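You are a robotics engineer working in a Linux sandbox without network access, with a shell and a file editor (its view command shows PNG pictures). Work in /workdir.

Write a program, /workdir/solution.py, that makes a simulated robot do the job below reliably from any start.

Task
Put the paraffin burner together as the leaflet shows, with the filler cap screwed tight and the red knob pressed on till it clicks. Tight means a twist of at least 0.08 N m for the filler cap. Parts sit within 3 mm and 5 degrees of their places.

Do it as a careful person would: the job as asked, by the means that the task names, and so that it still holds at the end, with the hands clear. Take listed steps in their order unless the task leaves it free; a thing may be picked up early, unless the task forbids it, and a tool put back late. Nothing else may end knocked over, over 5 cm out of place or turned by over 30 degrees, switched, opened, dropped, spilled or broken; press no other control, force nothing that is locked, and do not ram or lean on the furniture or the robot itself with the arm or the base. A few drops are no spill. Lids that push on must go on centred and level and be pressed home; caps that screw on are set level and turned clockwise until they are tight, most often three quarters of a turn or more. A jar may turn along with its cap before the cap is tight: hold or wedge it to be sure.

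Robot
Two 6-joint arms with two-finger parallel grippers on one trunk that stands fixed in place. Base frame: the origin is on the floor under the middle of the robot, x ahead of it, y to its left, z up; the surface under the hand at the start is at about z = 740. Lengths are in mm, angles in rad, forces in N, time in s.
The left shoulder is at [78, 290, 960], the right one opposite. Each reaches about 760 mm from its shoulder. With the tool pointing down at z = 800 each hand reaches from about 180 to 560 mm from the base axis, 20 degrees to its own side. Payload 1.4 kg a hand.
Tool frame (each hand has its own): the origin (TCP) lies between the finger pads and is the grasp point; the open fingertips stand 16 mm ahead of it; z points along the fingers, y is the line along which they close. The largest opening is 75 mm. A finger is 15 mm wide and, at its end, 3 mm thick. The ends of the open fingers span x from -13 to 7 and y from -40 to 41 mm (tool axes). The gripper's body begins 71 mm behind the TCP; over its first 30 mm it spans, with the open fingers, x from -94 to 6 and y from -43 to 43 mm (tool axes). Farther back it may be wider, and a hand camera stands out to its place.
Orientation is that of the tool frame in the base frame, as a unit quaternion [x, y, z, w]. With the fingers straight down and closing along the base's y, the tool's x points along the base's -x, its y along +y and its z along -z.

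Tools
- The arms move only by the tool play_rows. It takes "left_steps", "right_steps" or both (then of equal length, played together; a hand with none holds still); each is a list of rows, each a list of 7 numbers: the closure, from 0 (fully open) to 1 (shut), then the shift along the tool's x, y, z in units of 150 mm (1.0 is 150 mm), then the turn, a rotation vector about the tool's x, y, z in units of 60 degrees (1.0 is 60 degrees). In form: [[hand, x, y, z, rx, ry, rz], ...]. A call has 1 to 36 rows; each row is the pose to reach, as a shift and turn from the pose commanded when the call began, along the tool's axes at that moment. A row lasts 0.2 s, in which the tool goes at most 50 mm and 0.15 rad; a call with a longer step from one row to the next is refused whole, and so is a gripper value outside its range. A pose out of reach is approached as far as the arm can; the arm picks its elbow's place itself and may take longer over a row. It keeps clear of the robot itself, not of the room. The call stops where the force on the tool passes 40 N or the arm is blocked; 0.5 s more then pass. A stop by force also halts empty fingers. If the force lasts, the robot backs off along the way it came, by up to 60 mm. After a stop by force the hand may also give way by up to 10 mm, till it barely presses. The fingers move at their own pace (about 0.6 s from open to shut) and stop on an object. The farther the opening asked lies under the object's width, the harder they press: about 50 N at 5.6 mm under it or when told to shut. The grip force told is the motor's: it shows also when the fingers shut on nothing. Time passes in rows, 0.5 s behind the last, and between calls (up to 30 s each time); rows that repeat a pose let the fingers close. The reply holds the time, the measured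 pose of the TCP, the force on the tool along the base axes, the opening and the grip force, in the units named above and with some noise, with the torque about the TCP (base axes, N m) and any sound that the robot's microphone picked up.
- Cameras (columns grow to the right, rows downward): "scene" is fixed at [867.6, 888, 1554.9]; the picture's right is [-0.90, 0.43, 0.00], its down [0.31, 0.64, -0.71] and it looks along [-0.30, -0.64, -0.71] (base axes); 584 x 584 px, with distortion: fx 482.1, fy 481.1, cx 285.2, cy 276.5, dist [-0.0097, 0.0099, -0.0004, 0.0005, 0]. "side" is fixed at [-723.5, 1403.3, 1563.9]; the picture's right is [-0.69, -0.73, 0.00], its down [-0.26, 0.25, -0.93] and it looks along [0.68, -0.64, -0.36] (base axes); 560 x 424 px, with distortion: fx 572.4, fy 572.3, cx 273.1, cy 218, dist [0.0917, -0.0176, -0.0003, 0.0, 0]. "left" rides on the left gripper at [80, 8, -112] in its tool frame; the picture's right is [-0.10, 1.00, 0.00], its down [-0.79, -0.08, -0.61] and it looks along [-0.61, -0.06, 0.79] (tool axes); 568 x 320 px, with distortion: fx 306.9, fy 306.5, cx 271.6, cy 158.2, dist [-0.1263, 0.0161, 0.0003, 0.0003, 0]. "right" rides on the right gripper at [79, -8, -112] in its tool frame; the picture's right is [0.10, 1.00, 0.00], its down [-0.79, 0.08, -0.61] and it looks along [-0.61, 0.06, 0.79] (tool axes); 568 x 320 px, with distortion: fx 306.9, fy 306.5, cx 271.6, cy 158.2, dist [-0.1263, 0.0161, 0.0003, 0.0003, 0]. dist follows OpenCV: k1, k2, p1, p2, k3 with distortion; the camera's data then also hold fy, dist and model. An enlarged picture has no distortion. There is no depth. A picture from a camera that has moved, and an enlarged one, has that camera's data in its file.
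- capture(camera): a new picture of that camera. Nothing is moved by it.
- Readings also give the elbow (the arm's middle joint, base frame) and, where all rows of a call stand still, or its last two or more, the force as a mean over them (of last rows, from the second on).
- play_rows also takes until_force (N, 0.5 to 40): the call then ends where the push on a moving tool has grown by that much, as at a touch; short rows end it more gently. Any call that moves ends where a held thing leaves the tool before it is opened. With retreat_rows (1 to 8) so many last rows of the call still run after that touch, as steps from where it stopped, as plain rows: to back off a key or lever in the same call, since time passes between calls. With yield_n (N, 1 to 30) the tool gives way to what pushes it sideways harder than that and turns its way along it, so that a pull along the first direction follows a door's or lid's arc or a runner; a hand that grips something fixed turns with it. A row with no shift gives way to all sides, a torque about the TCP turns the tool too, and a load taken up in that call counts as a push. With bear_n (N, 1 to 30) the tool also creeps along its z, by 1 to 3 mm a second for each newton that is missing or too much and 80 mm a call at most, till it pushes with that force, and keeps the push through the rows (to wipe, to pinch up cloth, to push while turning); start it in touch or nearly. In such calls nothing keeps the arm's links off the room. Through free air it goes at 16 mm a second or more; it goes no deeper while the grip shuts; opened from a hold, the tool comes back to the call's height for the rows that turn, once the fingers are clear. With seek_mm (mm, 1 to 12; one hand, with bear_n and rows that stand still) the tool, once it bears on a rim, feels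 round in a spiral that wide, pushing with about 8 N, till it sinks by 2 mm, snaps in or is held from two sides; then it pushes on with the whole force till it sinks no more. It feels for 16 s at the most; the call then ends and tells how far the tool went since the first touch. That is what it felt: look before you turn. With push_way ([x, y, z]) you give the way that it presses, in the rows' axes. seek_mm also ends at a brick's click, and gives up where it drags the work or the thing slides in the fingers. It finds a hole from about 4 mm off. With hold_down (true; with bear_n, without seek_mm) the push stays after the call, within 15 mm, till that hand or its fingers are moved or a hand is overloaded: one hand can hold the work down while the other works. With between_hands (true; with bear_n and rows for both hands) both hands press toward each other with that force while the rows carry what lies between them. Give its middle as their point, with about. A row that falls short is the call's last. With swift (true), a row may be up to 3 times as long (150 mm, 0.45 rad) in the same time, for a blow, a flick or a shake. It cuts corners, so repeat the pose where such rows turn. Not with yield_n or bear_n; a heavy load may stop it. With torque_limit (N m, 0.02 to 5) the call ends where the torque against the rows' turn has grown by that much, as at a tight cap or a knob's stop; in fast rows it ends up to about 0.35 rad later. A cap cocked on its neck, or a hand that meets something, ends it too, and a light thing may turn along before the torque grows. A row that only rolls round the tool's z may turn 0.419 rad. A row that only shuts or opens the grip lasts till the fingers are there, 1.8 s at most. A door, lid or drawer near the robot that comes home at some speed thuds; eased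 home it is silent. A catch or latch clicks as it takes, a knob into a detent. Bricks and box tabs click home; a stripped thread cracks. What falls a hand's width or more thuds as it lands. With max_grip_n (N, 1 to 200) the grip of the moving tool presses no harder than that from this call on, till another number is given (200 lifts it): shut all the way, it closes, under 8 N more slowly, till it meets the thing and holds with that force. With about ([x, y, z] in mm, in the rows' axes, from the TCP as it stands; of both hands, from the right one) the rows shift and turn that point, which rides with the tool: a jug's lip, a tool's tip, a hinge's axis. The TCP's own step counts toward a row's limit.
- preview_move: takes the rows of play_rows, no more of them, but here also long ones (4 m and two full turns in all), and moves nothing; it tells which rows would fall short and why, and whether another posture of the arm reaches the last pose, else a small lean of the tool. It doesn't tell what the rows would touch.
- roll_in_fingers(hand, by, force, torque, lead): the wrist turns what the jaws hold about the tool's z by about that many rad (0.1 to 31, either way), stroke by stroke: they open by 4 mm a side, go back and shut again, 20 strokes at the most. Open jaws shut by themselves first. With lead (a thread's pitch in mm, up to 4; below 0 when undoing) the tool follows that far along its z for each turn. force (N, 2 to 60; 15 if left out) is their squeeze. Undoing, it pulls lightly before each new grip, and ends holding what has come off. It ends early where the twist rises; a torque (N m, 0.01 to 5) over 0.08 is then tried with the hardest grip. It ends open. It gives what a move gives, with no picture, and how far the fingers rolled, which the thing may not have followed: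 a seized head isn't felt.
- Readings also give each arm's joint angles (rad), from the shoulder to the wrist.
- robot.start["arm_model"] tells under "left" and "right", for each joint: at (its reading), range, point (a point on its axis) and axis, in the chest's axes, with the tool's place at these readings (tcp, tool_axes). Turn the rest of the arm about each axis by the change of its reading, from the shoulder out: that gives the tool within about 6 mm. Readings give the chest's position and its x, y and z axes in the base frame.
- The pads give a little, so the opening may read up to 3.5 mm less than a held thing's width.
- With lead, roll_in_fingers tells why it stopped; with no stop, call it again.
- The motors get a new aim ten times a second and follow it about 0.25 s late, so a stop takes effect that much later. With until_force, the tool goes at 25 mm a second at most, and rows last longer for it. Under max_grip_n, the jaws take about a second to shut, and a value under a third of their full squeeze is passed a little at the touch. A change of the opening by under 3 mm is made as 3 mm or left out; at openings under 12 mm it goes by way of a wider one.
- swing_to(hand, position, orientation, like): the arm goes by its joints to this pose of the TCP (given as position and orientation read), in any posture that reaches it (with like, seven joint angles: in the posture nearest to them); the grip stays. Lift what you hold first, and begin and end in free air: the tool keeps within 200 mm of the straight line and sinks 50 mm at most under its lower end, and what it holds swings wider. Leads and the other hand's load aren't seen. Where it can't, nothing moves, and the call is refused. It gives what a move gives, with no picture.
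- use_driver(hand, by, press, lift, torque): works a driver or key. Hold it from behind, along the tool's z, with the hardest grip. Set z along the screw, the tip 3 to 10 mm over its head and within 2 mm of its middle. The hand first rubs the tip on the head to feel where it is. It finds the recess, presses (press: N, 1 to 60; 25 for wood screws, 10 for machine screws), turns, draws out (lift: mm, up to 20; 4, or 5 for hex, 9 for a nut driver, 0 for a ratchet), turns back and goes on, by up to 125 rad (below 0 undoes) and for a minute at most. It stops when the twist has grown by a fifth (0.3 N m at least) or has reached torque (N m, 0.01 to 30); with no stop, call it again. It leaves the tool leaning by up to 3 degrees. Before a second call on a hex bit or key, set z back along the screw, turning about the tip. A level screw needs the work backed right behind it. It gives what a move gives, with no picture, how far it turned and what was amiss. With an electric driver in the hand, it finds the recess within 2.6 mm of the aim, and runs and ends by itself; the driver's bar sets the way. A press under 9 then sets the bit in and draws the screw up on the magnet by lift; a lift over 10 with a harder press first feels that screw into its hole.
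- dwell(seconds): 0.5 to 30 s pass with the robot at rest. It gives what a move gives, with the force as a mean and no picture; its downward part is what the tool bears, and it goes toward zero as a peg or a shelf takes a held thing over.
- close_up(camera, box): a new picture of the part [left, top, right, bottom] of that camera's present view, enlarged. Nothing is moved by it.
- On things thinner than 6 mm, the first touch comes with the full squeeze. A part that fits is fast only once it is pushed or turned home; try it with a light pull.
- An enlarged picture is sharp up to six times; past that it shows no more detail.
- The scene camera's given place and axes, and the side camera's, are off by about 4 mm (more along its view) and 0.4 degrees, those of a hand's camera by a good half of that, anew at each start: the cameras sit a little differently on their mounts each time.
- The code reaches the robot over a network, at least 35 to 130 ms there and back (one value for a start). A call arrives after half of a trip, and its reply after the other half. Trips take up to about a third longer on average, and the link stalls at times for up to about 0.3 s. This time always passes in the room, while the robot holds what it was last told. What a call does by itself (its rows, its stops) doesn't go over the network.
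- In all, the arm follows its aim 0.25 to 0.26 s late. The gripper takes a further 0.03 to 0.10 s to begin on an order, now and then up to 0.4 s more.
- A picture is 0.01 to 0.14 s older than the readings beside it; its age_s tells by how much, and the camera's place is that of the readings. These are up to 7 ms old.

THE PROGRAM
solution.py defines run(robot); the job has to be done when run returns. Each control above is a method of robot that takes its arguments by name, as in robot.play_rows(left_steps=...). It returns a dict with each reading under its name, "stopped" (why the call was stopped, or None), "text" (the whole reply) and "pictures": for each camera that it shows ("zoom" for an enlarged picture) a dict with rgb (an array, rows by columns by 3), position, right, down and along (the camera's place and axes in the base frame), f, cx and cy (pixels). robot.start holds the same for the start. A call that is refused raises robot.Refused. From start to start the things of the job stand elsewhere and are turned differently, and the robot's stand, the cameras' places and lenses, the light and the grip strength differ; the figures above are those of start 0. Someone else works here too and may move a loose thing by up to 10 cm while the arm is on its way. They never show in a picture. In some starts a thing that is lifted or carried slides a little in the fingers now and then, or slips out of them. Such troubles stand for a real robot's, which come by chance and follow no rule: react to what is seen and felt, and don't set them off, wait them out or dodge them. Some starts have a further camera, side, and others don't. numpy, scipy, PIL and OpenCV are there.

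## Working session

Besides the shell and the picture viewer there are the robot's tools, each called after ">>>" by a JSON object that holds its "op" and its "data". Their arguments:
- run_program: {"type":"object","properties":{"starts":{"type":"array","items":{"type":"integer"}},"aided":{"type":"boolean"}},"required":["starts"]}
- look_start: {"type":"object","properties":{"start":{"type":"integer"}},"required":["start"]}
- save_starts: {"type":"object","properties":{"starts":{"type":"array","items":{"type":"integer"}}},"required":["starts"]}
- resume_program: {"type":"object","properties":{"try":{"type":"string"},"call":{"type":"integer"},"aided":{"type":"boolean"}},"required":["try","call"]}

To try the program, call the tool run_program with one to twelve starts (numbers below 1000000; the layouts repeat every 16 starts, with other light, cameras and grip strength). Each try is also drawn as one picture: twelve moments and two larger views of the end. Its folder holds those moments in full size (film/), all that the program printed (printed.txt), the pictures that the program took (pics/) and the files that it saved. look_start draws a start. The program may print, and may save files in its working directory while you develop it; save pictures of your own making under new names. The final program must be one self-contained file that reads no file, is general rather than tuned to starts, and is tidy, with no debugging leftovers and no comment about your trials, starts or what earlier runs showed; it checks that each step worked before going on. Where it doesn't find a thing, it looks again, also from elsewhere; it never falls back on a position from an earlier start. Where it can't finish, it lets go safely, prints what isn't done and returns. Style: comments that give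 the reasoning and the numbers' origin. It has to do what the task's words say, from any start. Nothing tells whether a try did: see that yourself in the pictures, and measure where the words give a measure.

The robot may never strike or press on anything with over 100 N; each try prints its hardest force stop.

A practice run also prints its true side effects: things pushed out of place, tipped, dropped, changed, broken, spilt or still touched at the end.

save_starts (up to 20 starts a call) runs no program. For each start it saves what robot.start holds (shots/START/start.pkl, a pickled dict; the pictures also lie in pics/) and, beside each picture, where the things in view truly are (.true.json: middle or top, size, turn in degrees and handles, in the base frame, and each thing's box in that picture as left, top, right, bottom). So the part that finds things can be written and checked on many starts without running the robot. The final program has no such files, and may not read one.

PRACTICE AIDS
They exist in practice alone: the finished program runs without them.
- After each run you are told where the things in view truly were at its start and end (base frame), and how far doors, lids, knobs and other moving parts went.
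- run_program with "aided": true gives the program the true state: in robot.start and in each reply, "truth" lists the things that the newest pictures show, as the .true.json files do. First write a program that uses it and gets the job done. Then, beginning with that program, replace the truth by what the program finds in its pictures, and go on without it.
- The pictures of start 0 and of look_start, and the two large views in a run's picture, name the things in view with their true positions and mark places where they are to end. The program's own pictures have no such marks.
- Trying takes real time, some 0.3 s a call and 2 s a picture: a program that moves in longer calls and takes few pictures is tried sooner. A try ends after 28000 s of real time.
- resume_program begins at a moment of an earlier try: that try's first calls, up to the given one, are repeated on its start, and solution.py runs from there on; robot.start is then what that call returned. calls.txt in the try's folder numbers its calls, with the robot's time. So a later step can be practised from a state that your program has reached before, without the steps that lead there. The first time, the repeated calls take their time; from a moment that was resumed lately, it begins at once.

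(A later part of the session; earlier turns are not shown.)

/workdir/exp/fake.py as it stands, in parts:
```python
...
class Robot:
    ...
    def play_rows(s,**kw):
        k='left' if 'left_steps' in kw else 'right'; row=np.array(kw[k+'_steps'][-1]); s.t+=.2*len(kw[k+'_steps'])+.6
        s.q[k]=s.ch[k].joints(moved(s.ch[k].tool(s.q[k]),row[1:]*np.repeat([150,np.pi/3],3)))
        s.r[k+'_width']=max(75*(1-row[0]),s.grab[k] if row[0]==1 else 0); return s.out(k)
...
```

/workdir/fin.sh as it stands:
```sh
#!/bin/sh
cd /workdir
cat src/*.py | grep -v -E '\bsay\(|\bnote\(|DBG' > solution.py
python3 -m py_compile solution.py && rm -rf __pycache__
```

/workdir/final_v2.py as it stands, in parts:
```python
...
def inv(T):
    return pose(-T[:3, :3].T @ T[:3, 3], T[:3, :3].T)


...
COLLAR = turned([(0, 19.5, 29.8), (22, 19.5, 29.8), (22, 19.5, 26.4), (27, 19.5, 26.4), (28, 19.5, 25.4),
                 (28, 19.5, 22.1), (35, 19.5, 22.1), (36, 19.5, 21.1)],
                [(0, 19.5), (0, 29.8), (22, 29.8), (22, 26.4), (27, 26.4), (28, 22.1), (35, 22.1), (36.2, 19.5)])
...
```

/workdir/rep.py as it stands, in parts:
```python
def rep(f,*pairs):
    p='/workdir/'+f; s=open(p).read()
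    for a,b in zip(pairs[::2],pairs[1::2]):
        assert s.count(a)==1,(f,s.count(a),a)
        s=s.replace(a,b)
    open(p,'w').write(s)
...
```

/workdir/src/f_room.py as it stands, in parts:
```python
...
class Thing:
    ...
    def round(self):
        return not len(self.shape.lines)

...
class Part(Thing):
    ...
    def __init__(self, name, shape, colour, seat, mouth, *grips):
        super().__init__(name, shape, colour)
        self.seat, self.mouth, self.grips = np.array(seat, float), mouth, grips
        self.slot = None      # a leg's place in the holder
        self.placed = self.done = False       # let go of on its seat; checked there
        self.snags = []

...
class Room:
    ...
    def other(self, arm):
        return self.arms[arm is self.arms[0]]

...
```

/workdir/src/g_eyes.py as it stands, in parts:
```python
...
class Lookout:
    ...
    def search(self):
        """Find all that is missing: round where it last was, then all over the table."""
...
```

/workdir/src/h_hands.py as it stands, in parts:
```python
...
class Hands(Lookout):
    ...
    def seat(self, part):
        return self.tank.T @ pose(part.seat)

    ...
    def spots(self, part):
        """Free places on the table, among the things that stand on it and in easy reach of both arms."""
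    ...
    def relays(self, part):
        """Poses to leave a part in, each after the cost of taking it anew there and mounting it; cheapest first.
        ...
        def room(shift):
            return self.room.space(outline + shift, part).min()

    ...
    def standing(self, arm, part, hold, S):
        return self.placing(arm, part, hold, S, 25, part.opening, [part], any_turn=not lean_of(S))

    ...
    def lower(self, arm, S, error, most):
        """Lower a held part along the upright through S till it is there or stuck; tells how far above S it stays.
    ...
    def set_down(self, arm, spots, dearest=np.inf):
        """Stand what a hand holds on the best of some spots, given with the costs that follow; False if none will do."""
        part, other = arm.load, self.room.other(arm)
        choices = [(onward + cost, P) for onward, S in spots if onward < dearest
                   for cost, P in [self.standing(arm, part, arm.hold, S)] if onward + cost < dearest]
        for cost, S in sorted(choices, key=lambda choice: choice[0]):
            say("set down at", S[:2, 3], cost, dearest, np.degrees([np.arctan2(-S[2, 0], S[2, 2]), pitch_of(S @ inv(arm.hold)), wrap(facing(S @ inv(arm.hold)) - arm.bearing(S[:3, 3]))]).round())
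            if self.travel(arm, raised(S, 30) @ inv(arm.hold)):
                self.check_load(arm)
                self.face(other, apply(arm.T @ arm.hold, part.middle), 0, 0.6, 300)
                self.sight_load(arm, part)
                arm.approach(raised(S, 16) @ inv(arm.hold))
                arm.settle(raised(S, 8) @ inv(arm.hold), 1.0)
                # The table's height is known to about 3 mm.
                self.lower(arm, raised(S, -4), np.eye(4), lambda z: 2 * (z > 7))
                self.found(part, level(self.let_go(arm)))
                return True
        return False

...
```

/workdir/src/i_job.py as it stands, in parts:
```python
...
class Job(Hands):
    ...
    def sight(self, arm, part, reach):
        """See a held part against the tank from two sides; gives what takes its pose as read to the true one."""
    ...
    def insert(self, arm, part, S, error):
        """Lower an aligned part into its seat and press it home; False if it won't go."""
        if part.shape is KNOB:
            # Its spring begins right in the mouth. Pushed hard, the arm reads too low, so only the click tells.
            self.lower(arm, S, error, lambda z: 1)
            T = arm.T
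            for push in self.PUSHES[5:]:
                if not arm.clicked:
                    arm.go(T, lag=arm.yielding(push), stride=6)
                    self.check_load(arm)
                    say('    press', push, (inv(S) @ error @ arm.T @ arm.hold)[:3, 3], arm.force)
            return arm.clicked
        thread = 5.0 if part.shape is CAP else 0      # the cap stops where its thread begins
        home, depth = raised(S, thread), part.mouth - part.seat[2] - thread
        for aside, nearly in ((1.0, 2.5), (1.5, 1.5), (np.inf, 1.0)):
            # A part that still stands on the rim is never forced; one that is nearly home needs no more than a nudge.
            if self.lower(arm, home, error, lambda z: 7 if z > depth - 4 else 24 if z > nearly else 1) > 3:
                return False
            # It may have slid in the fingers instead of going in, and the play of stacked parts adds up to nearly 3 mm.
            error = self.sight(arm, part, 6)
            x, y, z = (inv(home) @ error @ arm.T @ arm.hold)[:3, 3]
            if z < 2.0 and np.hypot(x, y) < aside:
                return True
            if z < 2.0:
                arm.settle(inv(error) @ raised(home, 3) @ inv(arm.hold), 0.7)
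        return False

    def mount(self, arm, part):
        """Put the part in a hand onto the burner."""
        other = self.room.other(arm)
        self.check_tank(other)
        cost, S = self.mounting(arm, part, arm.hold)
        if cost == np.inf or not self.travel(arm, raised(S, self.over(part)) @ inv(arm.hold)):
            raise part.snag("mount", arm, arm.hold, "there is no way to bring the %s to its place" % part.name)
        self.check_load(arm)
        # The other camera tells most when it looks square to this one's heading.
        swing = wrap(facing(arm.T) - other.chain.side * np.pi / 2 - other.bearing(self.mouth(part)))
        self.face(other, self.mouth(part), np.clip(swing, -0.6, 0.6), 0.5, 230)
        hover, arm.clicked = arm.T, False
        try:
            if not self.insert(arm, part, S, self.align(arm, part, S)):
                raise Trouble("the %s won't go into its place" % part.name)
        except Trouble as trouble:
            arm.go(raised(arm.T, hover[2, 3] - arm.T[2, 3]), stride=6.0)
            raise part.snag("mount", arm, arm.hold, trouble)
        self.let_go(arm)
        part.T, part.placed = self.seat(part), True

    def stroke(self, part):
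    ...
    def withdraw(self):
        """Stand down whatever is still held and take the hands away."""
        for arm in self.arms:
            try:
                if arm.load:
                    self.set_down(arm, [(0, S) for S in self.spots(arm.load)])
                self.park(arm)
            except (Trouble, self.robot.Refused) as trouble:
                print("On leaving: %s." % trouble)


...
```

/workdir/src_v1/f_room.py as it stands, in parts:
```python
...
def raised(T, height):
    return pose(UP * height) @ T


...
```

```bash
cd /workdir && sed -n 380,424p runs/037_start184/calls.txt | awk '{printf "%s %s %s (%.1f)\n",$1,$2,$4,$2-p; p=$2}' | paste - - - ; cat ins.py | head -40; cat exp/dbg.py | head -60
```

```text
380 892.6 close_up (892.6)	381 896.2 play_rows (3.6)	382 899.4 play_rows (3.2)
383 899.5 close_up (0.1)	384 899.8 close_up (0.3)	385 903.3 play_rows (3.5)
386 906.5 play_rows (3.2)	387 906.7 close_up (0.2)	388 907.0 close_up (0.3)
389 910.5 play_rows (3.5)	390 913.7 play_rows (3.2)	391 916.9 play_rows (3.2)
392 917.9 play_rows (1.0)	393 918.7 play_rows (0.8)	394 919.5 play_rows (0.8)
395 920.2 play_rows (0.7)	396 921.0 play_rows (0.8)	397 928.2 play_rows (7.2)
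398 929.2 play_rows (1.0)	399 930.0 play_rows (0.8)	400 937.2 play_rows (7.2)
401 944.4 play_rows (7.2)	402 951.9 play_rows (7.5)	403 959.6 play_rows (7.7)
404 966.8 play_rows (7.2)	405 974.6 play_rows (7.8)	406 981.8 play_rows (7.2)
407 989.0 play_rows (7.2)	408 996.8 play_rows (7.8)	409 998.0 play_rows (1.2)
410 1005.1 play_rows (7.1)	411 1012.4 play_rows (7.3)	412 1019.5 play_rows (7.1)
413 1026.8 play_rows (7.3)	414 1034.0 play_rows (7.2)	415 1041.2 play_rows (7.2)
416 1048.4 play_rows (7.2)	417 1055.6 play_rows (7.2)	418 1062.8 play_rows (7.2)
419 1062.9 close_up (0.1)	420 1063.0 close_up (0.1)	421 1063.5 close_up (0.5)
422 1063.5 close_up (0.0)	423 1072.8 play_rows (9.3)	424 1074.2 play_rows (1.4)
import re,sys
for run in sys.argv[1:]:
    out=''
    for l in open(f'/workdir/runs/{run}/log.txt'):
        nums=lambda s:[float(x) for x in re.findall(r'-?\d+\.?\d*',s)]
        l=l[13:]
        if l.startswith('plan'): out+='\n'+' '.join(l.split()[1:]).split(' takes')[0].replace('None','')+':'
        elif l.strip().startswith('off'): out+=' o(%.1f,%.1f,%.0f)'%tuple(nums(l)[:3])
        elif l.strip().startswith('at'):
            t=' (%.1f,%.1f,%.0f)'%tuple(nums(l)[:3])
            if not out.endswith(t): out+=t
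        elif 'TROUBLE' in l: out+=' TROUBLE'
    print(run,out)


# ---- dev only
import pickle, time
np.set_printoptions(precision=2, suppress=True, linewidth=200)
LOG = open('log.txt', 'w')
DBG = dict(n=0, t0=time.time(), robot=None, notes=[])
def say(*a):
    print('[%5.0f|%4.0f %4.0f]' % (DBG.get('time', 0), time.time() - DBG['t0'], time.process_time()), *[np.round(x, 2) if isinstance(x, (float, np.floating)) else x for x in a], flush=True, file=LOG)
def note(tag, views, items, *rest):
    DBG['n'] += 1
    say('#%d' % DBG['n'], tag, *rest)
    ims = []
    for view in views:
        im = (255 * (view.rgb[:, :, ::-1] / 255.) ** .7).astype(np.uint8)
        im[view.free == 0] = im[view.free == 0] // 2 + np.array([40, 0, 0], np.uint8)
        im = cv2.resize(im, None, fx=1.5, fy=1.5, interpolation=cv2.INTER_CUBIC)
        saved = view.hiders
        for k, (shape, T) in enumerate(items):
            view.hiders = {t: P for t, P in saved.items() if t.shape is not shape}
            for u, v in (view.edges(shape, T, 2.0)[1] + .5) * 1.5 - .5:
                cv2.circle(im, (int(round(u * 4)), int(round(v * 4))), 3, [(255, 0, 255), (0, 255, 255), (255, 255, 0)][k % 3], -1, cv2.LINE_AA, 2)
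        view.hiders = saved
        ims.append(im[::-1, ::-1] if im.shape[0] < im.shape[1] else im)
    im = np.ascontiguousarray(np.hstack(ims))
    cv2.putText(im, '%d %s' % (DBG['n'], tag), (5, 20), 0, .6, (0, 0, 255), 2)
    cv2.imwrite('n%03d.jpg' % DBG['n'], im, [cv2.IMWRITE_JPEG_QUALITY, 88])
    rec = dict(tag=tag, items=[(vars(s), T) for s, T in items], rest=rest,
               views=[dict(T=v.T, q=getattr(v, 'readings', None), arm=getattr(getattr(v, 'arm', None), 'name', None), f=v.f, c=v.c, rgb=cv2.imencode('.png', v.rgb)[1], free=cv2.imencode('.png', v.free)[1], hiders=[(t.name, vars(t.shape), P) for t, P in v.hiders.items()]) for v in views])
    pickle.dump(rec, open('n%03d.pkl' % DBG['n'], 'wb'))
_read = Arm.read
def _logged(self, reply):
    _read(self, reply)
    DBG['time'] = reply['time']
    if time.time() - DBG['t0'] > 14000 and not DBG.get('over'):
        DBG['over'] = True
        raise SystemExit('dev time limit')
    if 'truth' in reply: DBG['truth'] = reply['truth']
    extra = [l for l in reply['text'].split('\n') if l and not l.startswith(('left_', 'right_', 'time', 'chest', 'left joints', 'right joints'))]
    if extra and reply['time'] > 0: say('  REPLY', self.name, extra)
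Arm.read = _logged
NAMES = {'knob': 'wick knob', 'filler cap': 'filler cap', 'wick': 'burner wick', 'collar': 'burner collar', 'narrow tube': 'narrow flame tube', 'wide tube': 'wide flame tube', 'jacket': 'burner jacket', 'spreader': 'flame spreader', 'leg': 'burner leg', 'pot stand': 'pot stand', 'tank': 'paraffin burner tank', 'leg holder': 'leg holder'}
def tpose(t): return pose([t["centre"][0], t["centre"][1], t["foot_top_z"][0]], yawed(np.radians(t["yaw"] + (30 if "tank" in t["name"] or "stand" in t["name"] else 0))))
def from_truth(job, truth):
    left = list(truth)
    for thing in job.room.things:
        for t in left:
            if t['name'] == NAMES.get(thing.name):
                thing.T = tpose(t); left.remove(t); break
def truth_now(robot):
    r = robot.capture(camera='scene')
    return r.get('truth', [])
def truth_rel(robot, part):
    if 'truth' not in robot.start: return None
    tr = truth_now(robot); K = [tpose(t) for t in tr if 'tank' in t['name']]
    if not K: return None
    c = [(apply(inv(K[0]), [t['centre'][0], t['centre'][1], t['foot_top_z'][0]]) - part.seat, t.get('tilt')) for t in tr if t['name'] == NAMES[part.name]]
    return min(c, key=lambda p: np.linalg.norm(p[0]), default=None), 'tank', K[0][:2, 3], round(np.degrees(heading_of(K[0][:, 0])))

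_run = run
```

```bash
cd /workdir && python3 - <<'E'
import glob,re,collections
import numpy as np
st=collections.defaultdict(list)
for f in sorted(glob.glob('runs/0[23]*_start*/log.txt')):
    part=None;pitch=None;cur=[]
    def flush():
        global cur
        if cur and part: st[part].append((f.split('/')[1],pitch,cur))
        cur=[]
    mode=None
    for l in open(f,errors='ignore'):
        m=re.search(r'plan (.+?) [\d.inf]+ (left|right) (-?[\d.]+)',l)
        if m: flush(); part=m.group(1); pitch=float(m.group(3)); mode=None
        if 'set down at' in l: mode='down'
        if 'sight ' in l and part and ('sight '+part) in l: mode='mount'
        m=re.search(r'    at \[\s*(\S+)\s+(\S+)\s+(\S+?)\s*\].*push (\S+)',l)
        if m and mode=='mount': cur.append((float(m.group(3)),float(m.group(4))))
    flush()
for p,v in st.items():
    mx=[max([q for z,q in c if z>3]+[0]) for _,_,c in v]
    print(p,len(v),sorted(collections.Counter(mx).items()))
    for (n,pitch,c),m in zip(v,mx):
        if m>=7: print('    ',n,pitch,[(round(z),q) for z,q in c if q>=2][:14])
E
```

```text
leg 150 [(0.0, 62), (0.5, 69), (1.0, 11), (2.0, 2), (7.0, 2), (12.0, 2), (18.0, 2)]
     026_start139 36.0 [(2, 2.0), (2, 4.0), (2, 7.0), (1, 12.0), (7, 2.0), (7, 4.0), (6, 7.0), (5, 12.0), (3, 18.0), (3, 18.0), (-4, 24.0)]
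     026_start144 36.0 [(4, 2.0), (3, 4.0), (2, 7.0), (1, 12.0), (6, 2.0), (6, 4.0), (5, 7.0), (3, 12.0), (1, 18.0), (1, 18.0), (-5, 24.0)]
     026_start152 36.0 [(2, 2.0), (2, 4.0), (1, 7.0), (6, 2.0), (5, 4.0), (5, 7.0), (4, 12.0), (1, 18.0), (1, 18.0), (-4, 24.0)]
     026_start153 36.0 [(27, 2.0), (27, 4.0), (25, 7.0), (27, 4.0), (25, 7.0)]
     032_start18 28.0 [(5, 2.0), (5, 4.0), (4, 7.0), (2, 12.0), (2, 12.0), (0, 18.0)]
     032_start41 52.0 [(11, 2.0), (11, 4.0), (10, 7.0), (9, 12.0), (9, 12.0), (6, 18.0), (7, 18.0), (0, 24.0)]
wick 50 [(0.0, 33), (0.5, 15), (1.0, 2)]
collar 48 [(0.0, 33), (0.5, 6), (2.0, 2), (4.0, 5), (7.0, 1), (12.0, 1)]
     021_start123 10.0 [(37, 2.0), (35, 4.0), (34, 4.0), (32, 7.0), (30, 7.0), (1, 7.0)]
     026_start151 44.0 [(15, 2.0), (12, 4.0), (12, 4.0), (10, 7.0), (8, 7.0), (7, 7.0), (4, 12.0), (2, 12.0), (11, 2.0), (11, 4.0), (9, 7.0), (4, 12.0), (-2, 12.0)]
knob 47 [(0.0, 13), (0.5, 27), (1.0, 7)]
filler cap 47 [(0.0, 42), (0.5, 5)]
narrow tube 45 [(0.0, 22), (0.5, 20), (1.0, 1), (2.0, 1), (4.0, 1)]
wide tube 45 [(0.0, 37), (0.5, 6), (2.0, 1), (7.0, 1)]
     021_start116 28.0 [(6, 2.0), (5, 4.0), (5, 7.0)]
jacket 45 [(0.0, 42), (0.5, 2), (2.0, 1)]
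spreader 45 [(0.0, 43), (1.0, 2)]
pot stand 44 [(0.0, 44)]
```

```bash
cd /workdir && cat > solution.py <<'E'
def run(robot):
    def show(r):
        print(r['time'], r['right_position'], r['right_width'], r['right_contact_force'], [l for l in r['text'].split('\n') if 'sound' in l or 'heard' in l])
        for t in r.get('truth', []):
            if any(k in t['name'] for k in ('collar', 'burner wick', 'tank')): print('  ', {k: v for k, v in t.items() if k not in ('box',)})
    show(robot.capture(camera='scene'))
    robot.capture(camera='left')
    r = robot.play_rows(right_steps=[[0.04, 0, 0, 0, 0, 0, 0]] * 4)
    print(r['text'][-300:])
    robot.dwell(seconds=1)
    show(robot.capture(camera='scene'))
    robot.capture(camera='left')
E
```

```text
(no output)
```

>>> {"op": "resume_program", "data": {"try": "037_start184", "call": 403, "aided": true}}

```text
start 184: the program crashed; ended at 960 s after 1 calls; force stops 0; side effects: ps collar is still touched; picture: runs/038_start184/film.png
truly, at the start (base frame, mm): paraffin burner tank middle [531.0, 112.0, 791.0], turned -83.0 degrees; burner wick middle [607.0, -133.0, 762.0], turned 73.0 degrees; burner collar middle [715.0, -237.0, 758.0], turned 39.0 degrees; narrow flame tube middle [611.0, -300.0, 773.0], turned 30.0 degrees; wide flame tube middle [370.0, 276.0, 780.0], turned -160.0 degrees; burner jacket middle [483.0, -71.0, 780.0], turned -108.0 degrees; flame spreader middle [257.0, -188.0, 754.0], turned 50.0 degrees; burner leg middle [473.0, -205.0, 819.0], turned -102.0 degrees; burner leg middle [462.0, -254.0, 819.0], turned -102.0 degrees; burner leg middle [452.0, -303.0, 819.0], turned -102.0 degrees; pot stand middle [548.0, 536.0, 753.0], turned 68.0 degrees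; filler cap middle [367.0, 38.0, 749.0], turned 11.0 degrees; wick knob middle [377.0, 344.0, 749.0], turned 46.0 degrees; leg holder middle [462.0, -254.0, 756.0], turned -102.0 degrees
truly, at the end (base frame, mm): paraffin burner tank middle [531.0, 113.0, 791.0], turned -84.0 degrees; burner wick middle [531.0, 113.0, 817.0], turned 120.0 degrees; burner collar middle [532.0, 114.0, 843.0], turned 75.0 degrees; narrow flame tube middle [611.0, -300.0, 773.0], turned 30.0 degrees; wide flame tube middle [370.0, 270.0, 780.0], turned -161.0 degrees; burner jacket middle [483.0, -71.0, 780.0], turned -108.0 degrees; flame spreader middle [257.0, -188.0, 754.0], turned 50.0 degrees; burner leg middle [473.0, -205.0, 819.0], turned -102.0 degrees; burner leg middle [462.0, -254.0, 819.0], turned -102.0 degrees; burner leg middle [452.0, -303.0, 819.0], turned -102.0 degrees; pot stand middle [548.0, 536.0, 753.0], turned 68.0 degrees; filler cap middle [469.0, 106.0, 806.0], turned -5.0 degrees; wick knob middle [567.0, 63.0, 811.0], turned 56.0 degrees; burner leaflet middle [762.0, 129.0, 873.0], turned -96.0 degrees; leg holder middle [462.0, -254.0, 756.0], turned -102.0 degrees
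Traceback (most recent call last):
  File "solution.py", line 6, in run
    show(robot.capture(camera='scene'))
    ~~~~^^^^^^^^^^^^^^^^^^^^^^^^^^^^^^^
  File "solution.py", line 3, in show
    print(r['time'], r['right_position'], r['right_width'], r['right_contact_force'], [l for l in r['text'].split('\n') if 'sound' in l or 'heard' in l])
          ~^^^^^^^^
KeyError: 'time'
```

```bash
cd /workdir && cp solution.py exp/open_test.py && cp final_v2.py solution.py && ls runs | tail -3
```

```text
037_start187
037_start188
038_start184
```

```bash
cd /workdir && cat > solution.py <<'E'
def run(robot):
    def show(r):
        for t in r.get('truth', []):
            if any(k in t['name'] for k in ('collar', 'burner wick', 'tank')): print('  ', {k: v for k, v in t.items() if k not in ('box',)})
    show(robot.capture(camera='scene'))
    robot.capture(camera='left')
    r = robot.play_rows(right_steps=[[0.04, 0, 0, 0, 0, 0, 0]] * 4)
    print([l for l in r['text'].split('\n') if not l.startswith(('left', 'chest'))])
    robot.dwell(seconds=1)
    show(robot.capture(camera='scene'))
    robot.capture(camera='left')
E
```

```text
(no output)
```

>>> {"op": "resume_program", "data": {"try": "037_start184", "call": 403, "aided": true}}

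```text
start 184: the program ran to its end; ended at 963 s after 6 calls; force stops 0; side effects: none; picture: runs/039_start184/film.png
truly, at the start (base frame, mm): paraffin burner tank middle [531.0, 112.0, 791.0], turned -83.0 degrees; burner wick middle [607.0, -133.0, 762.0], turned 73.0 degrees; burner collar middle [715.0, -237.0, 758.0], turned 39.0 degrees; narrow flame tube middle [611.0, -300.0, 773.0], turned 30.0 degrees; wide flame tube middle [370.0, 276.0, 780.0], turned -160.0 degrees; burner jacket middle [483.0, -71.0, 780.0], turned -108.0 degrees; flame spreader middle [257.0, -188.0, 754.0], turned 50.0 degrees; burner leg middle [473.0, -205.0, 819.0], turned -102.0 degrees; burner leg middle [462.0, -254.0, 819.0], turned -102.0 degrees; burner leg middle [452.0, -303.0, 819.0], turned -102.0 degrees; pot stand middle [548.0, 536.0, 753.0], turned 68.0 degrees; filler cap middle [367.0, 38.0, 749.0], turned 11.0 degrees; wick knob middle [377.0, 344.0, 749.0], turned 46.0 degrees; leg holder middle [462.0, -254.0, 756.0], turned -102.0 degrees
truly, at the end (base frame, mm): paraffin burner tank middle [531.0, 113.0, 791.0], turned -84.0 degrees; burner wick middle [531.0, 113.0, 817.0], turned 120.0 degrees; burner collar middle [532.0, 113.0, 813.0], turned 74.0 degrees; narrow flame tube middle [611.0, -300.0, 773.0], turned 30.0 degrees; wide flame tube middle [370.0, 270.0, 780.0], turned -161.0 degrees; burner jacket middle [483.0, -71.0, 780.0], turned -108.0 degrees; flame spreader middle [257.0, -188.0, 754.0], turned 50.0 degrees; burner leg middle [473.0, -205.0, 819.0], turned -102.0 degrees; burner leg middle [462.0, -254.0, 819.0], turned -102.0 degrees; burner leg middle [452.0, -303.0, 819.0], turned -102.0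 degrees; pot stand middle [548.0, 536.0, 753.0], turned 68.0 degrees; filler cap middle [469.0, 106.0, 806.0], turned -5.0 degrees; wick knob middle [567.0, 63.0, 811.0], turned 56.0 degrees; burner leaflet middle [762.0, 129.0, 873.0], turned -96.0 degrees; leg holder middle [462.0, -254.0, 756.0], turned -102.0 degrees
   {'name': 'paraffin burner tank', 'centre': [531.0, 113.0, 791.0], 'size': [180.0, 180.0, 103.0], 'yaw': -84.0, 'tilt': 0, 'foot_top_z': [740.0, 843.0]}
   {'name': 'burner wick', 'centre': [531.0, 113.0, 817.0], 'size': [38.0, 38.0, 44.0], 'yaw': 120.0, 'tilt': 0, 'foot_top_z': [795.0, 839.0]}
   {'name': 'burner collar', 'centre': [532.0, 114.0, 843.0], 'size': [60.0, 60.0, 36.0], 'yaw': 75.0, 'tilt': 1, 'foot_top_z': [825.0, 862.0]}
['time: 961.3', 'right_position: [521.4, 100.1, 823.7]', 'right_orientation: [-0.304, 0.863, 0.147, 0.375]', 'right_contact_force: [0.0, -0.4, 0.2]', 'right_mean force: [-0.95, -0.54, 1.48]', 'right_moment: [0.01, -0.06, 0.01]', 'right_width: 72.6', 'right_grasp_force: 0.1', 'right_joint angles: [0.712, 0.929, 0.0, 1.29, 0.094, 1.571, 0.035]', 'right_elbow: [234.9, -148.9, 1117.9]', "right joints allow a turn about the tool's z of: [1.92, -2.094]"]
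   {'name': 'paraffin burner tank', 'centre': [531.0, 113.0, 791.0], 'size': [180.0, 180.0, 103.0], 'yaw': -84.0, 'tilt': 0, 'foot_top_z': [740.0, 843.0]}
   {'name': 'burner wick', 'centre': [531.0, 113.0, 817.0], 'size': [38.0, 38.0, 44.0], 'yaw': 120.0, 'tilt': 0, 'foot_top_z': [795.0, 839.0]}
   {'name': 'burner collar', 'centre': [532.0, 113.0, 813.0], 'size': [60.0, 60.0, 36.0], 'yaw': 74.0, 'tilt': 0, 'foot_top_z': [795.0, 831.0]}
```

```bash
cd /workdir && cp solution.py exp/open_test.py && cp final_v2.py solution.py && ls runs | tail -3
```

```text
037_start188
038_start184
039_start184
```

```bash
cd /workdir && cp -r src src_v4 && sed -n 140,326p src/g_eyes.py; grep -n "def level" -A14 src/*.py; grep -n "def lean_of" -A8 src/*.py; grep -n "def pitch_of" -A8 src/*.py
```

```text
            note("cal", [view], [(TANK, fit.T)], fit.support, fit.count)
        if not (fit and fit.support > self.TANK_SUPPORT and fit.count > 150):
            view, fit = self.spot_tank(arm, *((self.tank.T[:3, 3], 220) if known else (arm.T[:3, 3], 650)))
        if fit:
            # The sockets look the same from three sides; only neck and spindle tell these apart.
            fit = max((refine([view], self.tank.shape, fit.T @ V, fit.T @ V, spread(20, 4, 10)) for V in spins(2 * np.pi / 3)),
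                      key=lambda each: (each.support - 0.3) * each.count)
        if not (fit and self.calibration.update(arm, inv(view.T) @ fit.T, fit.cov)):
            return False
        self.tank.T, self.tank.missing = self.calibration.tank(), False
        DBG.setdefault('sightings', []).append((arm.name, arm.readings, arm.seat, inv(view.T) @ fit.T, fit.cov))
        self.room.claim(self.tank.outline(self.tank.T))
        say("tank", self.tank.T[:3, 3], heading_of(self.tank.T[:, 0]), self.calibration.places, self.calibration.cost)
        return True

    def calibrate(self):
        """Each hand sees the tank from several sides; that gives its joints' offsets."""
        self.room.floor = TABLE + 150     # over the legs, the tallest parts, for as long as nothing is known
        if not any(self.sight_tank(arm) for arm in self.arms):
            places = [(arm, place) for lap in self.LAPS for arm in self.arms for place in lap[arm.name]]
            if not any(self.face_table(arm, *place) and self.sight_tank(arm) for arm, place in places):
                raise Trouble("the tank is nowhere to be seen")
        for arm in self.arms:
            for view in ((0, 0.3, 290), (0.8, 0.2, 290), (0, 0.75, 380), (-0.8, 0.2, 290), (0, -0.1, 260)):
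                if self.face(arm, apply(self.tank.T, [0, 0, 60]), *view, [self.tank]) and self.sight_tank(arm):
                    self.album.append(self.look(arm))
            self.park(arm)

    @staticmethod
    def match(view, thing, T, reach, turn, either_end=False):
        """The best fit of a thing that rests on the table within reach mm and turn rad of T."""
        lean, grain = lean_of(T), np.clip(reach / 15, 0.8, 1.5)
        axes, pivot, eye = rot([0, -lean, 0]), thing.middle * bool(lean), apply(inv(T), view.T[:3, 3])
        free = thing.round and abs(T[2, 2]) > 0.9       # a turn wouldn't show
        turns = [about(pivot, axes @ V[:3, :3] @ axes.T) for V in spins(grain / min(thing.size, 50), 0 if free else turn)]
        # With the elbow nearly straight, the hand can be 12 mm nearer or farther than it reads.
        shares = lattice([max(12 / np.linalg.norm(eye), 0.03), 0, 0], 0.025)[:, 0]
        variants = [pose(eye * share) @ V for share in shares for V in turns]
        if either_end:
            variants += [V @ pose(R=yawed(np.pi)) for V in variants]
        tilt = [0.3, 3.0] if lean and not free else 1.0 if thing.shape is LEG else 0.3
        cov = spread([reach, reach, 5.0], tilt, 0.01 if free else 20 + 57 * turn, pivot, axes)
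        views = [view]
        if thing.shape is LEG and lean:       # its shadow has sharper edges than it has, so its colour guides the search
            table = np.median(np.r_[0, blueness(view, T, range(0, 138, 6), range(-30, 31, 6))])
            views.append(view.hued(2, table + 0.03, table + 0.11))
        fit = locate(views, thing.shape, T, [reach, reach, 0], cov, variants, grain, 5, axes)
        if len(views) > 1:
            fit = refine([view], thing.shape, fit.T, fit.T, cov)
        return fit if fit.count >= 30 else Fit(T)

    def measure(self, arm, thing, T, reach, turn=0.06, hidden=None):
        """A thing's pose within reach mm and turn rad of T; None if it isn't there, hidden if that place can't be seen."""
        inside = [leg for leg in self.legs if thing is self.holder and leg.slot is not None]
        whole = Thing(thing.name, sum((LEG.at(*leg.slot) for leg in inside), thing.shape))
        view = self.look(arm, whole.outline(T), reach + 4, [thing] + inside)
        if len(view.edges(whole.shape, T, 2.0)[0]) < 45:
            note("hidden " + thing.name, [view], [(whole.shape, T)])
            return hidden
        fit = self.match(view, whole, T, reach, turn, 0 < len(inside) < 3)
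        note("see " + thing.name, [view], [(whole.shape, fit.T)], fit.support, fit.count, thing.unlike([view], fit.T), fit.T[:3, 3] - T[:3, 3], reach)
        if fit.support < self.SUPPORT * thing.crisp:
            return None
        return fit.T if thing.shape is LEG and not lean_of(T) else level(fit.T)

    def how_it_lies(self, arm, part, point):
        """The pose of a part that may have tumbled, near a point that the hand faces; None if it isn't there.

        Its outline is much the same end for end, so that is settled by two more looks from the sides.
        """
        ground = pose([*point[:2], self.calibration.table])
        views = [self.look(arm, [point], part.size + 25, [part])]
        fits = [self.match(views[0], part, ground @ V @ part.rest(lean), 25, np.pi / 5) for lean in part.leans
                for V in spins(2 * np.pi / 5, np.pi * (0 < lean < 3))]
        fits = [fit for fit in fits if self.room.vacant(part, level(fit.T))
                and (part.shape is not LEG or part.unlike(views, fit.T) < 1.5)]
        best = max(fits, key=lambda fit: fit.support, default=Fit(ground))
        note("lies " + part.name, views, [(part.shape, best.T)], best.support, np.degrees(lean_of(best.T)), part.unlike(views, best.T), np.array([f.support for f in fits]), [f.count for f in fits])
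        if best.support < self.SUPPORT:
            return None
        views += [self.look(arm, part.outline(best.T), 12, [part]) for swing in (1.0, -1.0)
                  if self.face(arm, apply(best.T, part.middle), swing, 0.4, 220 + part.size)]
        poses = [level(best.T), level(best.T) @ about(part.middle, rot([0, np.pi, 0]))]
        if part.shape is LEG and lean_of(best.T):
            note("taper leg", views, [(part.shape, best.T)], [taper(view, best.T) for view in views], np.array([gleam(view, best.T) for view in views]))
            return poses[sum(taper(view, best.T) for view in views) < 0]
        poses = [T for T in poses if np.abs(part.leans - abs(lean_of(T))).min() < 0.3]
        fits = [[self.match(view, part, T, 5, 0.06) for view in views] for T in poses]
        # A mere straight edge can fit well, but only in one direction. A leg has little more, with its small ends.
        least = 0.04 if part.shape is LEG else 0.15
        scores = [np.mean([fit.support for fit in each]) * (np.mean([fit.weakest for fit in each]) > least) for each in fits]
        for each in fits: note("ends " + part.name, views, [(part.shape, each[1 % len(each)].T)], np.array([f.support for f in each]), np.array(scores))
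        return poses[np.argmax(scores)] if max(scores, default=0) > self.SUPPORT else None

    def found(self, thing, T):
        """Note that a thing rests on the table at T."""
        thing.T = raised(T, self.calibration.table + thing.rest(lean_of(T))[2, 3] - T[2, 3])
        thing.missing, thing.fallen = False, bool(lean_of(T))
        self.room.claim(thing.outline(T))
        for leg in self.legs:
            if thing is self.holder and leg.slot is not None:
                leg.T = thing.T @ pose(leg.slot)

    def brush_up(self):
        """Bring the album up to date with the calibration and with what is known to stand in front of what."""
        for view in self.album:
            view.T, view.cache = view.arm.camera(view.readings), {}
            view.hiders.update({thing: thing.T for thing in self.room.things if thing.T is not None})
            if self.leaflet.T is not None:
                view.mask(apply(self.leaflet.T, PAGE), 3.0)

    def find_leaflet(self):
        """It faces the robot from behind the tank; it is only sought so as not to be knocked over."""
        centre = self.tank.T[:3, 3]
        variants = [pose(R=yawed(heading_of(centre) - np.pi / 2)) @ V for V in spins(0.08, 0.9)]
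        found = [guess for guess in best_apart(sweep(self.album, LEAFLET, centre, 500, 8.0, variants), 100, 20)
                 if self.room.vacant(self.leaflet, guess[1])]
        cov = spread([15, 15, 1], 0.1, 4)
        fits = [(score, refine(self.album, LEAFLET, T, T, cov, (12, 8, 5, 3, 2), 6.0)) for score, T in found[:4]]
        score, fit = max(fits, key=lambda pair: pair[0] + pair[1].support, default=(0, Fit(None)))
        say("leaflet", [(round(s, 2), round(f.support, 2), f.T[:2, 3].round()) for s, f in fits])
        if score + fit.support > 0.5:
            self.leaflet.T, self.leaflet.missing = level(fit.T), False
            note("leaflet", sorted(self.album, key=lambda v: -len(v.edges(LEAFLET, fit.T, 6.0)[0]))[:2], [(LEAFLET, fit.T)])

    def find_in_holder(self, leg):
        """Whether a missing leg stands in a slot that was thought empty: one that slips as it is drawn out drops back."""
        for slot in SLOTS if self.holder.T is not None else ():
            T = self.holder.T @ pose(slot)
            arm = min(self.arms, key=lambda arm: np.linalg.norm(T[:3, 3] - arm.chain.base))
            if (not any(each.slot is slot for each in self.legs) and self.face(arm, apply(T, leg.grip), 0, 0.4, 290)
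                    and self.measure(arm, leg, T, 8) is not None):
                leg.T, leg.slot, leg.missing, leg.fallen = T, slot, False, False
                return True
        return False

    def find(self, thing, centre, reach):
        """Seek a thing in the album, by its edges and its colour; make sure of it from close by."""
        if thing in self.legs and self.find_in_holder(thing):
            return
        ways = [V @ thing.rest(lean) for lean in thing.leans for V in spins(min(6 / thing.size, 0.5), np.pi * (0 < lean < 3))]
        shape, grain, variants = {STAND: (STAND_RINGS, 4.0, ways), HOLDER: (HOLDER, 5.0, spins(0.2, 1.5))}.get(
            thing.shape, (thing.shape, 3.0, ways))
        for view in self.album if thing in self.legs else ():
            view.blank()
        found = sweep(self.album, shape, np.r_[centre[:2], self.calibration.table], reach, grain, variants)
        found = [(score - 0.06 * thing.unlike(self.album, T), T) for score, T in best_apart(found, 8 * grain, 100, thing.middle)
                 if self.room.vacant(thing, T)]
        for score, T in best_apart(found, *((60, 7) if thing in self.legs else (30, 4)), thing.middle):
            point = apply(T, thing.middle)
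            arms = sorted(self.arms, key=lambda arm: np.linalg.norm(point - arm.chain.base) + 1000 * bool(arm.load))
            say("guess", thing.name, score, point[:2], np.degrees(lean_of(T)), thing.unlike(self.album, T))
            for arm in arms:
                if self.face(arm, point, 0, 0.3, 300 + thing.size):
                    T = (self.how_it_lies(arm, thing, point) if len(thing.leans) > 1 else
                         self.measure(arm, thing, T, 30, 0.3 if thing is self.holder else np.pi / 3))
                    if T is not None and self.room.vacant(thing, T):
                        return self.found(thing, T)
                    break

    def search(self):
        """Find all that is missing: round where it last was, then all over the table."""
        order = sorted([self.holder] + self.parts, key=lambda thing: -thing.size)     # small ones may pass for bits of large ones
        self.room.floor = self.calibration.table + 150
        for thing in order:
            if thing.missing and thing.last is not None:
                for arm in self.arms:
                    for swing in (-0.6, 0, 0.6) if np.linalg.norm(thing.last - arm.chain.base) < 850 else ():
                        if self.face(arm, thing.last, swing, 0.2, 420, self.room.things):
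                            self.album.append(self.look(arm))
                    self.park(arm)
                self.brush_up()
                self.find(thing, thing.last, 260)      # what falls can bounce that far
            thing.last = None
        for lap in self.LAPS:
            if any(thing.missing for thing in order):
                for arm in self.arms:
                    self.album += [self.look(arm) for place in lap[arm.name] if self.face_table(arm, *place)]
                    self.park(arm)
                if self.leaflet.missing:
                    self.brush_up()
                    self.find_leaflet()
                for thing in order:
                    if thing.missing:
                        self.brush_up()
                        self.find(thing, AHEAD, 750)
        self.room.floor, self.album = self.calibration.table, []
src/a_kin.py:104:def level(T):
src/a_kin.py-105-    return pose(T[:3, 3], yawed(facing(T)) @ rot([0, lean_of(T), 0]))
src/a_kin.py-106-
src/a_kin.py-107-
src/a_kin.py-108-def about(point, R):
src/a_kin.py-109-    return pose(point - R @ point, R)
src/a_kin.py-110-
src/a_kin.py-111-
src/a_kin.py-112-# Link lengths, from robot.start["arm_model"] turned back to zero readings.
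src/a_kin.py-113-SHOULDER_Z, SHOULDER_OUT = 960.0, 20.0
src/a_kin.py-114-UPPER_ARM, FOREARM, FOREARM_BEND = 264.0, np.hypot(245.0, 60.0), np.arctan2(60.0, 245.0)
src/a_kin.py-115-WRIST_LINK, HAND_LENGTH, HAND_OFFSET = 74.0, 166.3, 44.0
src/a_kin.py-116-LIMITS = np.array([[-2.583, 3.019], [-1.536, 2.059], [0.035, 3.054], [-1.536, 1.536], [0.035, 3.107], [-2.059, 2.059]])
src/a_kin.py-117-
src/a_kin.py-118-
src/a_kin.py:98:def lean_of(T):
src/a_kin.py-99-    """How far a thing has fallen over about its own y; 0 if it stands, or would come to stand when let go of."""
src/a_kin.py-100-    lean = np.arctan2(-T[2, 0], T[2, 2])
src/a_kin.py-101-    return lean * (abs(lean) > 0.6)
src/a_kin.py-102-
src/a_kin.py-103-
src/a_kin.py-104-def level(T):
src/a_kin.py-105-    return pose(T[:3, 3], yawed(facing(T)) @ rot([0, lean_of(T), 0]))
src/a_kin.py-106-
src/a_kin.py:85:def pitch_of(T):
src/a_kin.py-86-    return np.arctan2(-T[2, 0], -T[2, 2])
src/a_kin.py-87-
src/a_kin.py-88-
src/a_kin.py-89-def facing(T):
src/a_kin.py-90-    """The heading that a tool leans toward."""
src/a_kin.py-91-    return heading_of(T[:, 1]) - np.pi / 2
src/a_kin.py-92-
src/a_kin.py-93-
```

```bash
cd /workdir && ls runs/037_start184/pics | tail -32 | grep png | tr '\n' ' '; cat pics.py
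```

```text
431_zoom.png 432_zoom.png 466_zoom.png 467_zoom.png 468_zoom.png 469_zoom.png 493_zoom.png 495_zoom.png 498_zoom.png 500_zoom.png 502_zoom.png 504_zoom.png 506_zoom.png 508_zoom.png 510_zoom.png 512_zoom.png import cv2,glob,sys,numpy as np
run,a,b,n=sys.argv[1],int(sys.argv[2]),int(sys.argv[3]),int(sys.argv[4])
num=lambda f:int(f.split('/')[-1].split('_')[0])
fs=sorted(glob.glob('runs/%s/pics/*.png'%run),key=num)
if a<0: fs=fs[a:b or None]
else: fs=[f for f in fs if a<=num(f)<=b]
w=1536//n; ims=[]
for f in fs:
    im=cv2.resize(cv2.imread(f),(w,w*9//16),interpolation=cv2.INTER_AREA)[::-1,::-1].copy()
    im=(255*(im/255.)**.7).astype(np.uint8)
    cv2.putText(im,str(num(f)),(3,14),0,.5,(0,0,255),1); ims.append(im)
while len(ims)%n: ims.append(ims[0]*0)
cv2.imwrite('v/a.png',np.vstack([np.hstack(ims[i:i+n]) for i in range(0,len(ims),n)]))
```

```bash
cd /workdir && python3 pics.py 037_start184 466 495 3
```

```text
(no output)
```

View /workdir/v/a.png

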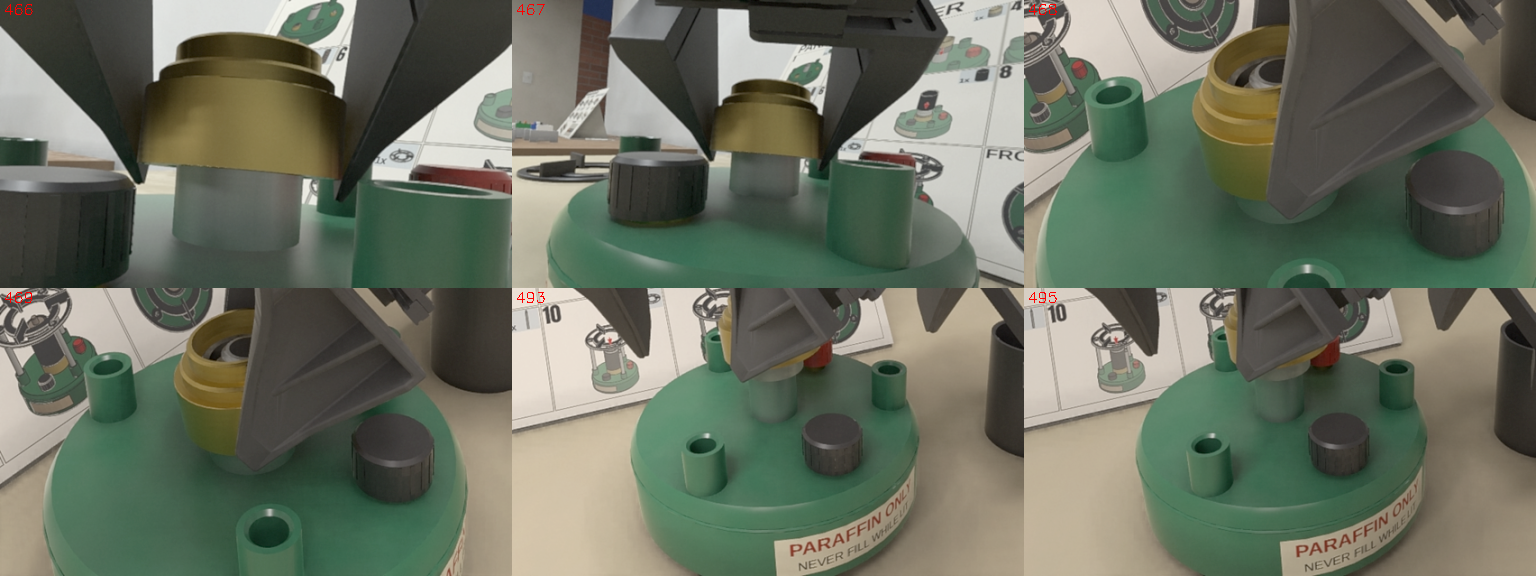

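```bash
cd /workdir && python3 - <<'E'
from rep import *
rep('src/i_job.py',
'''        home, depth = raised(S, thread), part.mouth - part.seat[2] - thread
''',
'''        home, depth = raised(S, thread), part.mouth - part.seat[2] - thread
        if part.shape is COLLAR and not part.released:
            # With 0.5 mm of play it binds on the wick when held 2 degrees askew, and a hard push would jam it there.
            # Once it is well on, it slides home by itself when the fingers open.
            self.lower(arm, home, error, lambda z: 7 if z > depth - 4 else 4 if z > 2.5 else 1)
            error = self.sight(arm, part, 6)
            return (inv(home) @ error @ arm.T @ arm.hold)[2, 3] < depth - 6
''',
'''        part.T, part.placed = self.seat(part), True
''',
'''        part.T, part.placed, part.released = self.seat(part), True, True
''',
'''                    self.set_down(arm, [(0, S) for S in self.spots(arm.load)])
''',
'''                    self.set_down(arm, [(min(cost, 99), S) for cost, S in self.relays(arm.load)])
''')
rep('src/f_room.py',
'''        self.placed = self.done = False       # let go of on its seat; checked there
''',
'''        self.placed = self.released = self.done = False       # let go of on its seat, just now and ever; checked there
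''')
rep('src/h_hands.py',
'''        part, other = arm.load, self.room.other(arm)
        choices = [(onward + cost, P) for onward, S in spots if onward < dearest
                   for cost, P in [self.standing(arm, part, arm.hold, S)] if onward + cost < dearest]
''',
'''        part, other = arm.load, self.room.other(arm)
        for gap in (0, 8, 16):        # with the fingertips slid past its foot, it has to be let go of just over the table
            choices = [(onward + cost, P) for onward, S in spots if onward + gap < dearest
                       for cost, P in [self.standing(arm, part, arm.hold, raised(S, gap))] if onward + gap + cost < dearest]
            if choices:
                break
''')
E
./fin.sh; awk 'length>132' solution.py; diff solution.py final_v2.py | wc -l
for d in runs/026_start152 runs/035_start168; do grep -a -E 'see wide|plan |screw' $d/log.txt | cut -c1-150 | head -14; echo; done
```

```text
28
[  220| 610   95] #16 see wide tube 0.68 274 0.56 [-1.25 -0.74  1.03] 30
[  298| 893  145] plan knob 6.46 left 28.0 direct takes 3.18 mounts 1.63 direct 6.46
[  311| 904  146] #24 see wide tube 0.6 243 0.35 [-0.76  1.4   0.2 ] 20
[  434|1049  158] plan filler cap 5.17 left 0.0 direct takes 3.09 mounts 1.78 direct 5.17
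[  544|1180  170] screw left 10.0 23
[  722|1383  182] plan wick 4.91 right 44.0 direct takes 1.48 mounts 1.3 direct 4.91
[  824|1520  196] plan collar 9.9 right 52.0 direct takes 4.78 mounts 2.33 direct 9.9
[ 1119|1973  214] plan narrow tube 4.47 right 44.0 direct takes 1.8 mounts 0.53 direct 4.47
[ 1212|2067  225] plan wide tube 1.95 left 28.0 direct takes 0.68 mounts 1.15 direct 1.95
[ 1226|2074  225] #78 see wide tube 0.67 272 0.8 [-0.38 -6.1   0.72] 20
[ 1230|2078  226] #79 see wide tube 0.61 237 1.04 [-0.22 -0.99 -0.99] 10
[ 1241|2085  226] #80 see wide tube 0.48 271 0.49 [ 0.27 -1.46 -0.74] 5
[ 1331|2195  237] plan jacket 3.3 left 28.0 direct takes 1.42 mounts 1.76 direct 3.3
[ 1437|2322  251] plan spreader 8.99 left 28.0 direct takes 3.04 mounts 4.35 direct 8.99

[  212| 504   79] #16 see wide tube 0.71 273 2.04 [-0.94  0.81  0.21] 30
[  284| 752  122] plan knob 6.45 left 28.0 direct takes 3.18 mounts 1.62 direct 6.45
[  297| 761  123] #24 see wide tube 0.62 243 0.25 [-0.57  1.38 -0.76] 20
[  426| 904  134] plan filler cap 4.99 left 0.0 direct takes 3.09 mounts 1.78 direct 4.99
[  549|1031  145] screw left 10.0 23
[  732|1193  151] plan wick 4.82 right 44.0 direct takes 1.41 mounts 1.29 direct 4.82
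[  861|1317  164] plan collar 9.38 right 44.0 direct takes 4.54 mounts 2.33 direct 9.38
[  995|1452  177] plan narrow tube 4.38 right 44.0 direct takes 1.76 mounts 0.5 direct 4.38
[ 1110|1566  187] plan wide tube 1.93 left 28.0 direct takes 0.68 mounts 1.13 direct 1.93
[ 1124|1573  188] #81 see wide tube 0.67 276 1.19 [ 0.05 -3.49  0.56] 20
[ 1129|1576  188] #82 see wide tube 0.64 232 1.22 [ 0.03 -1.31 -1.11] 10
[ 1136|1581  188] #83 see wide tube 0.47 271 0.72 [ 0.51 -0.89 -0.93] 5
[ 1230|1685  198] plan jacket 3.41 left 28.0 direct takes 1.41 mounts 1.88 direct 3.41
[ 1365|1829  214] plan spreader 8.3 left 20.0 direct takes 3.09 mounts 4.08 direct 8.3
```

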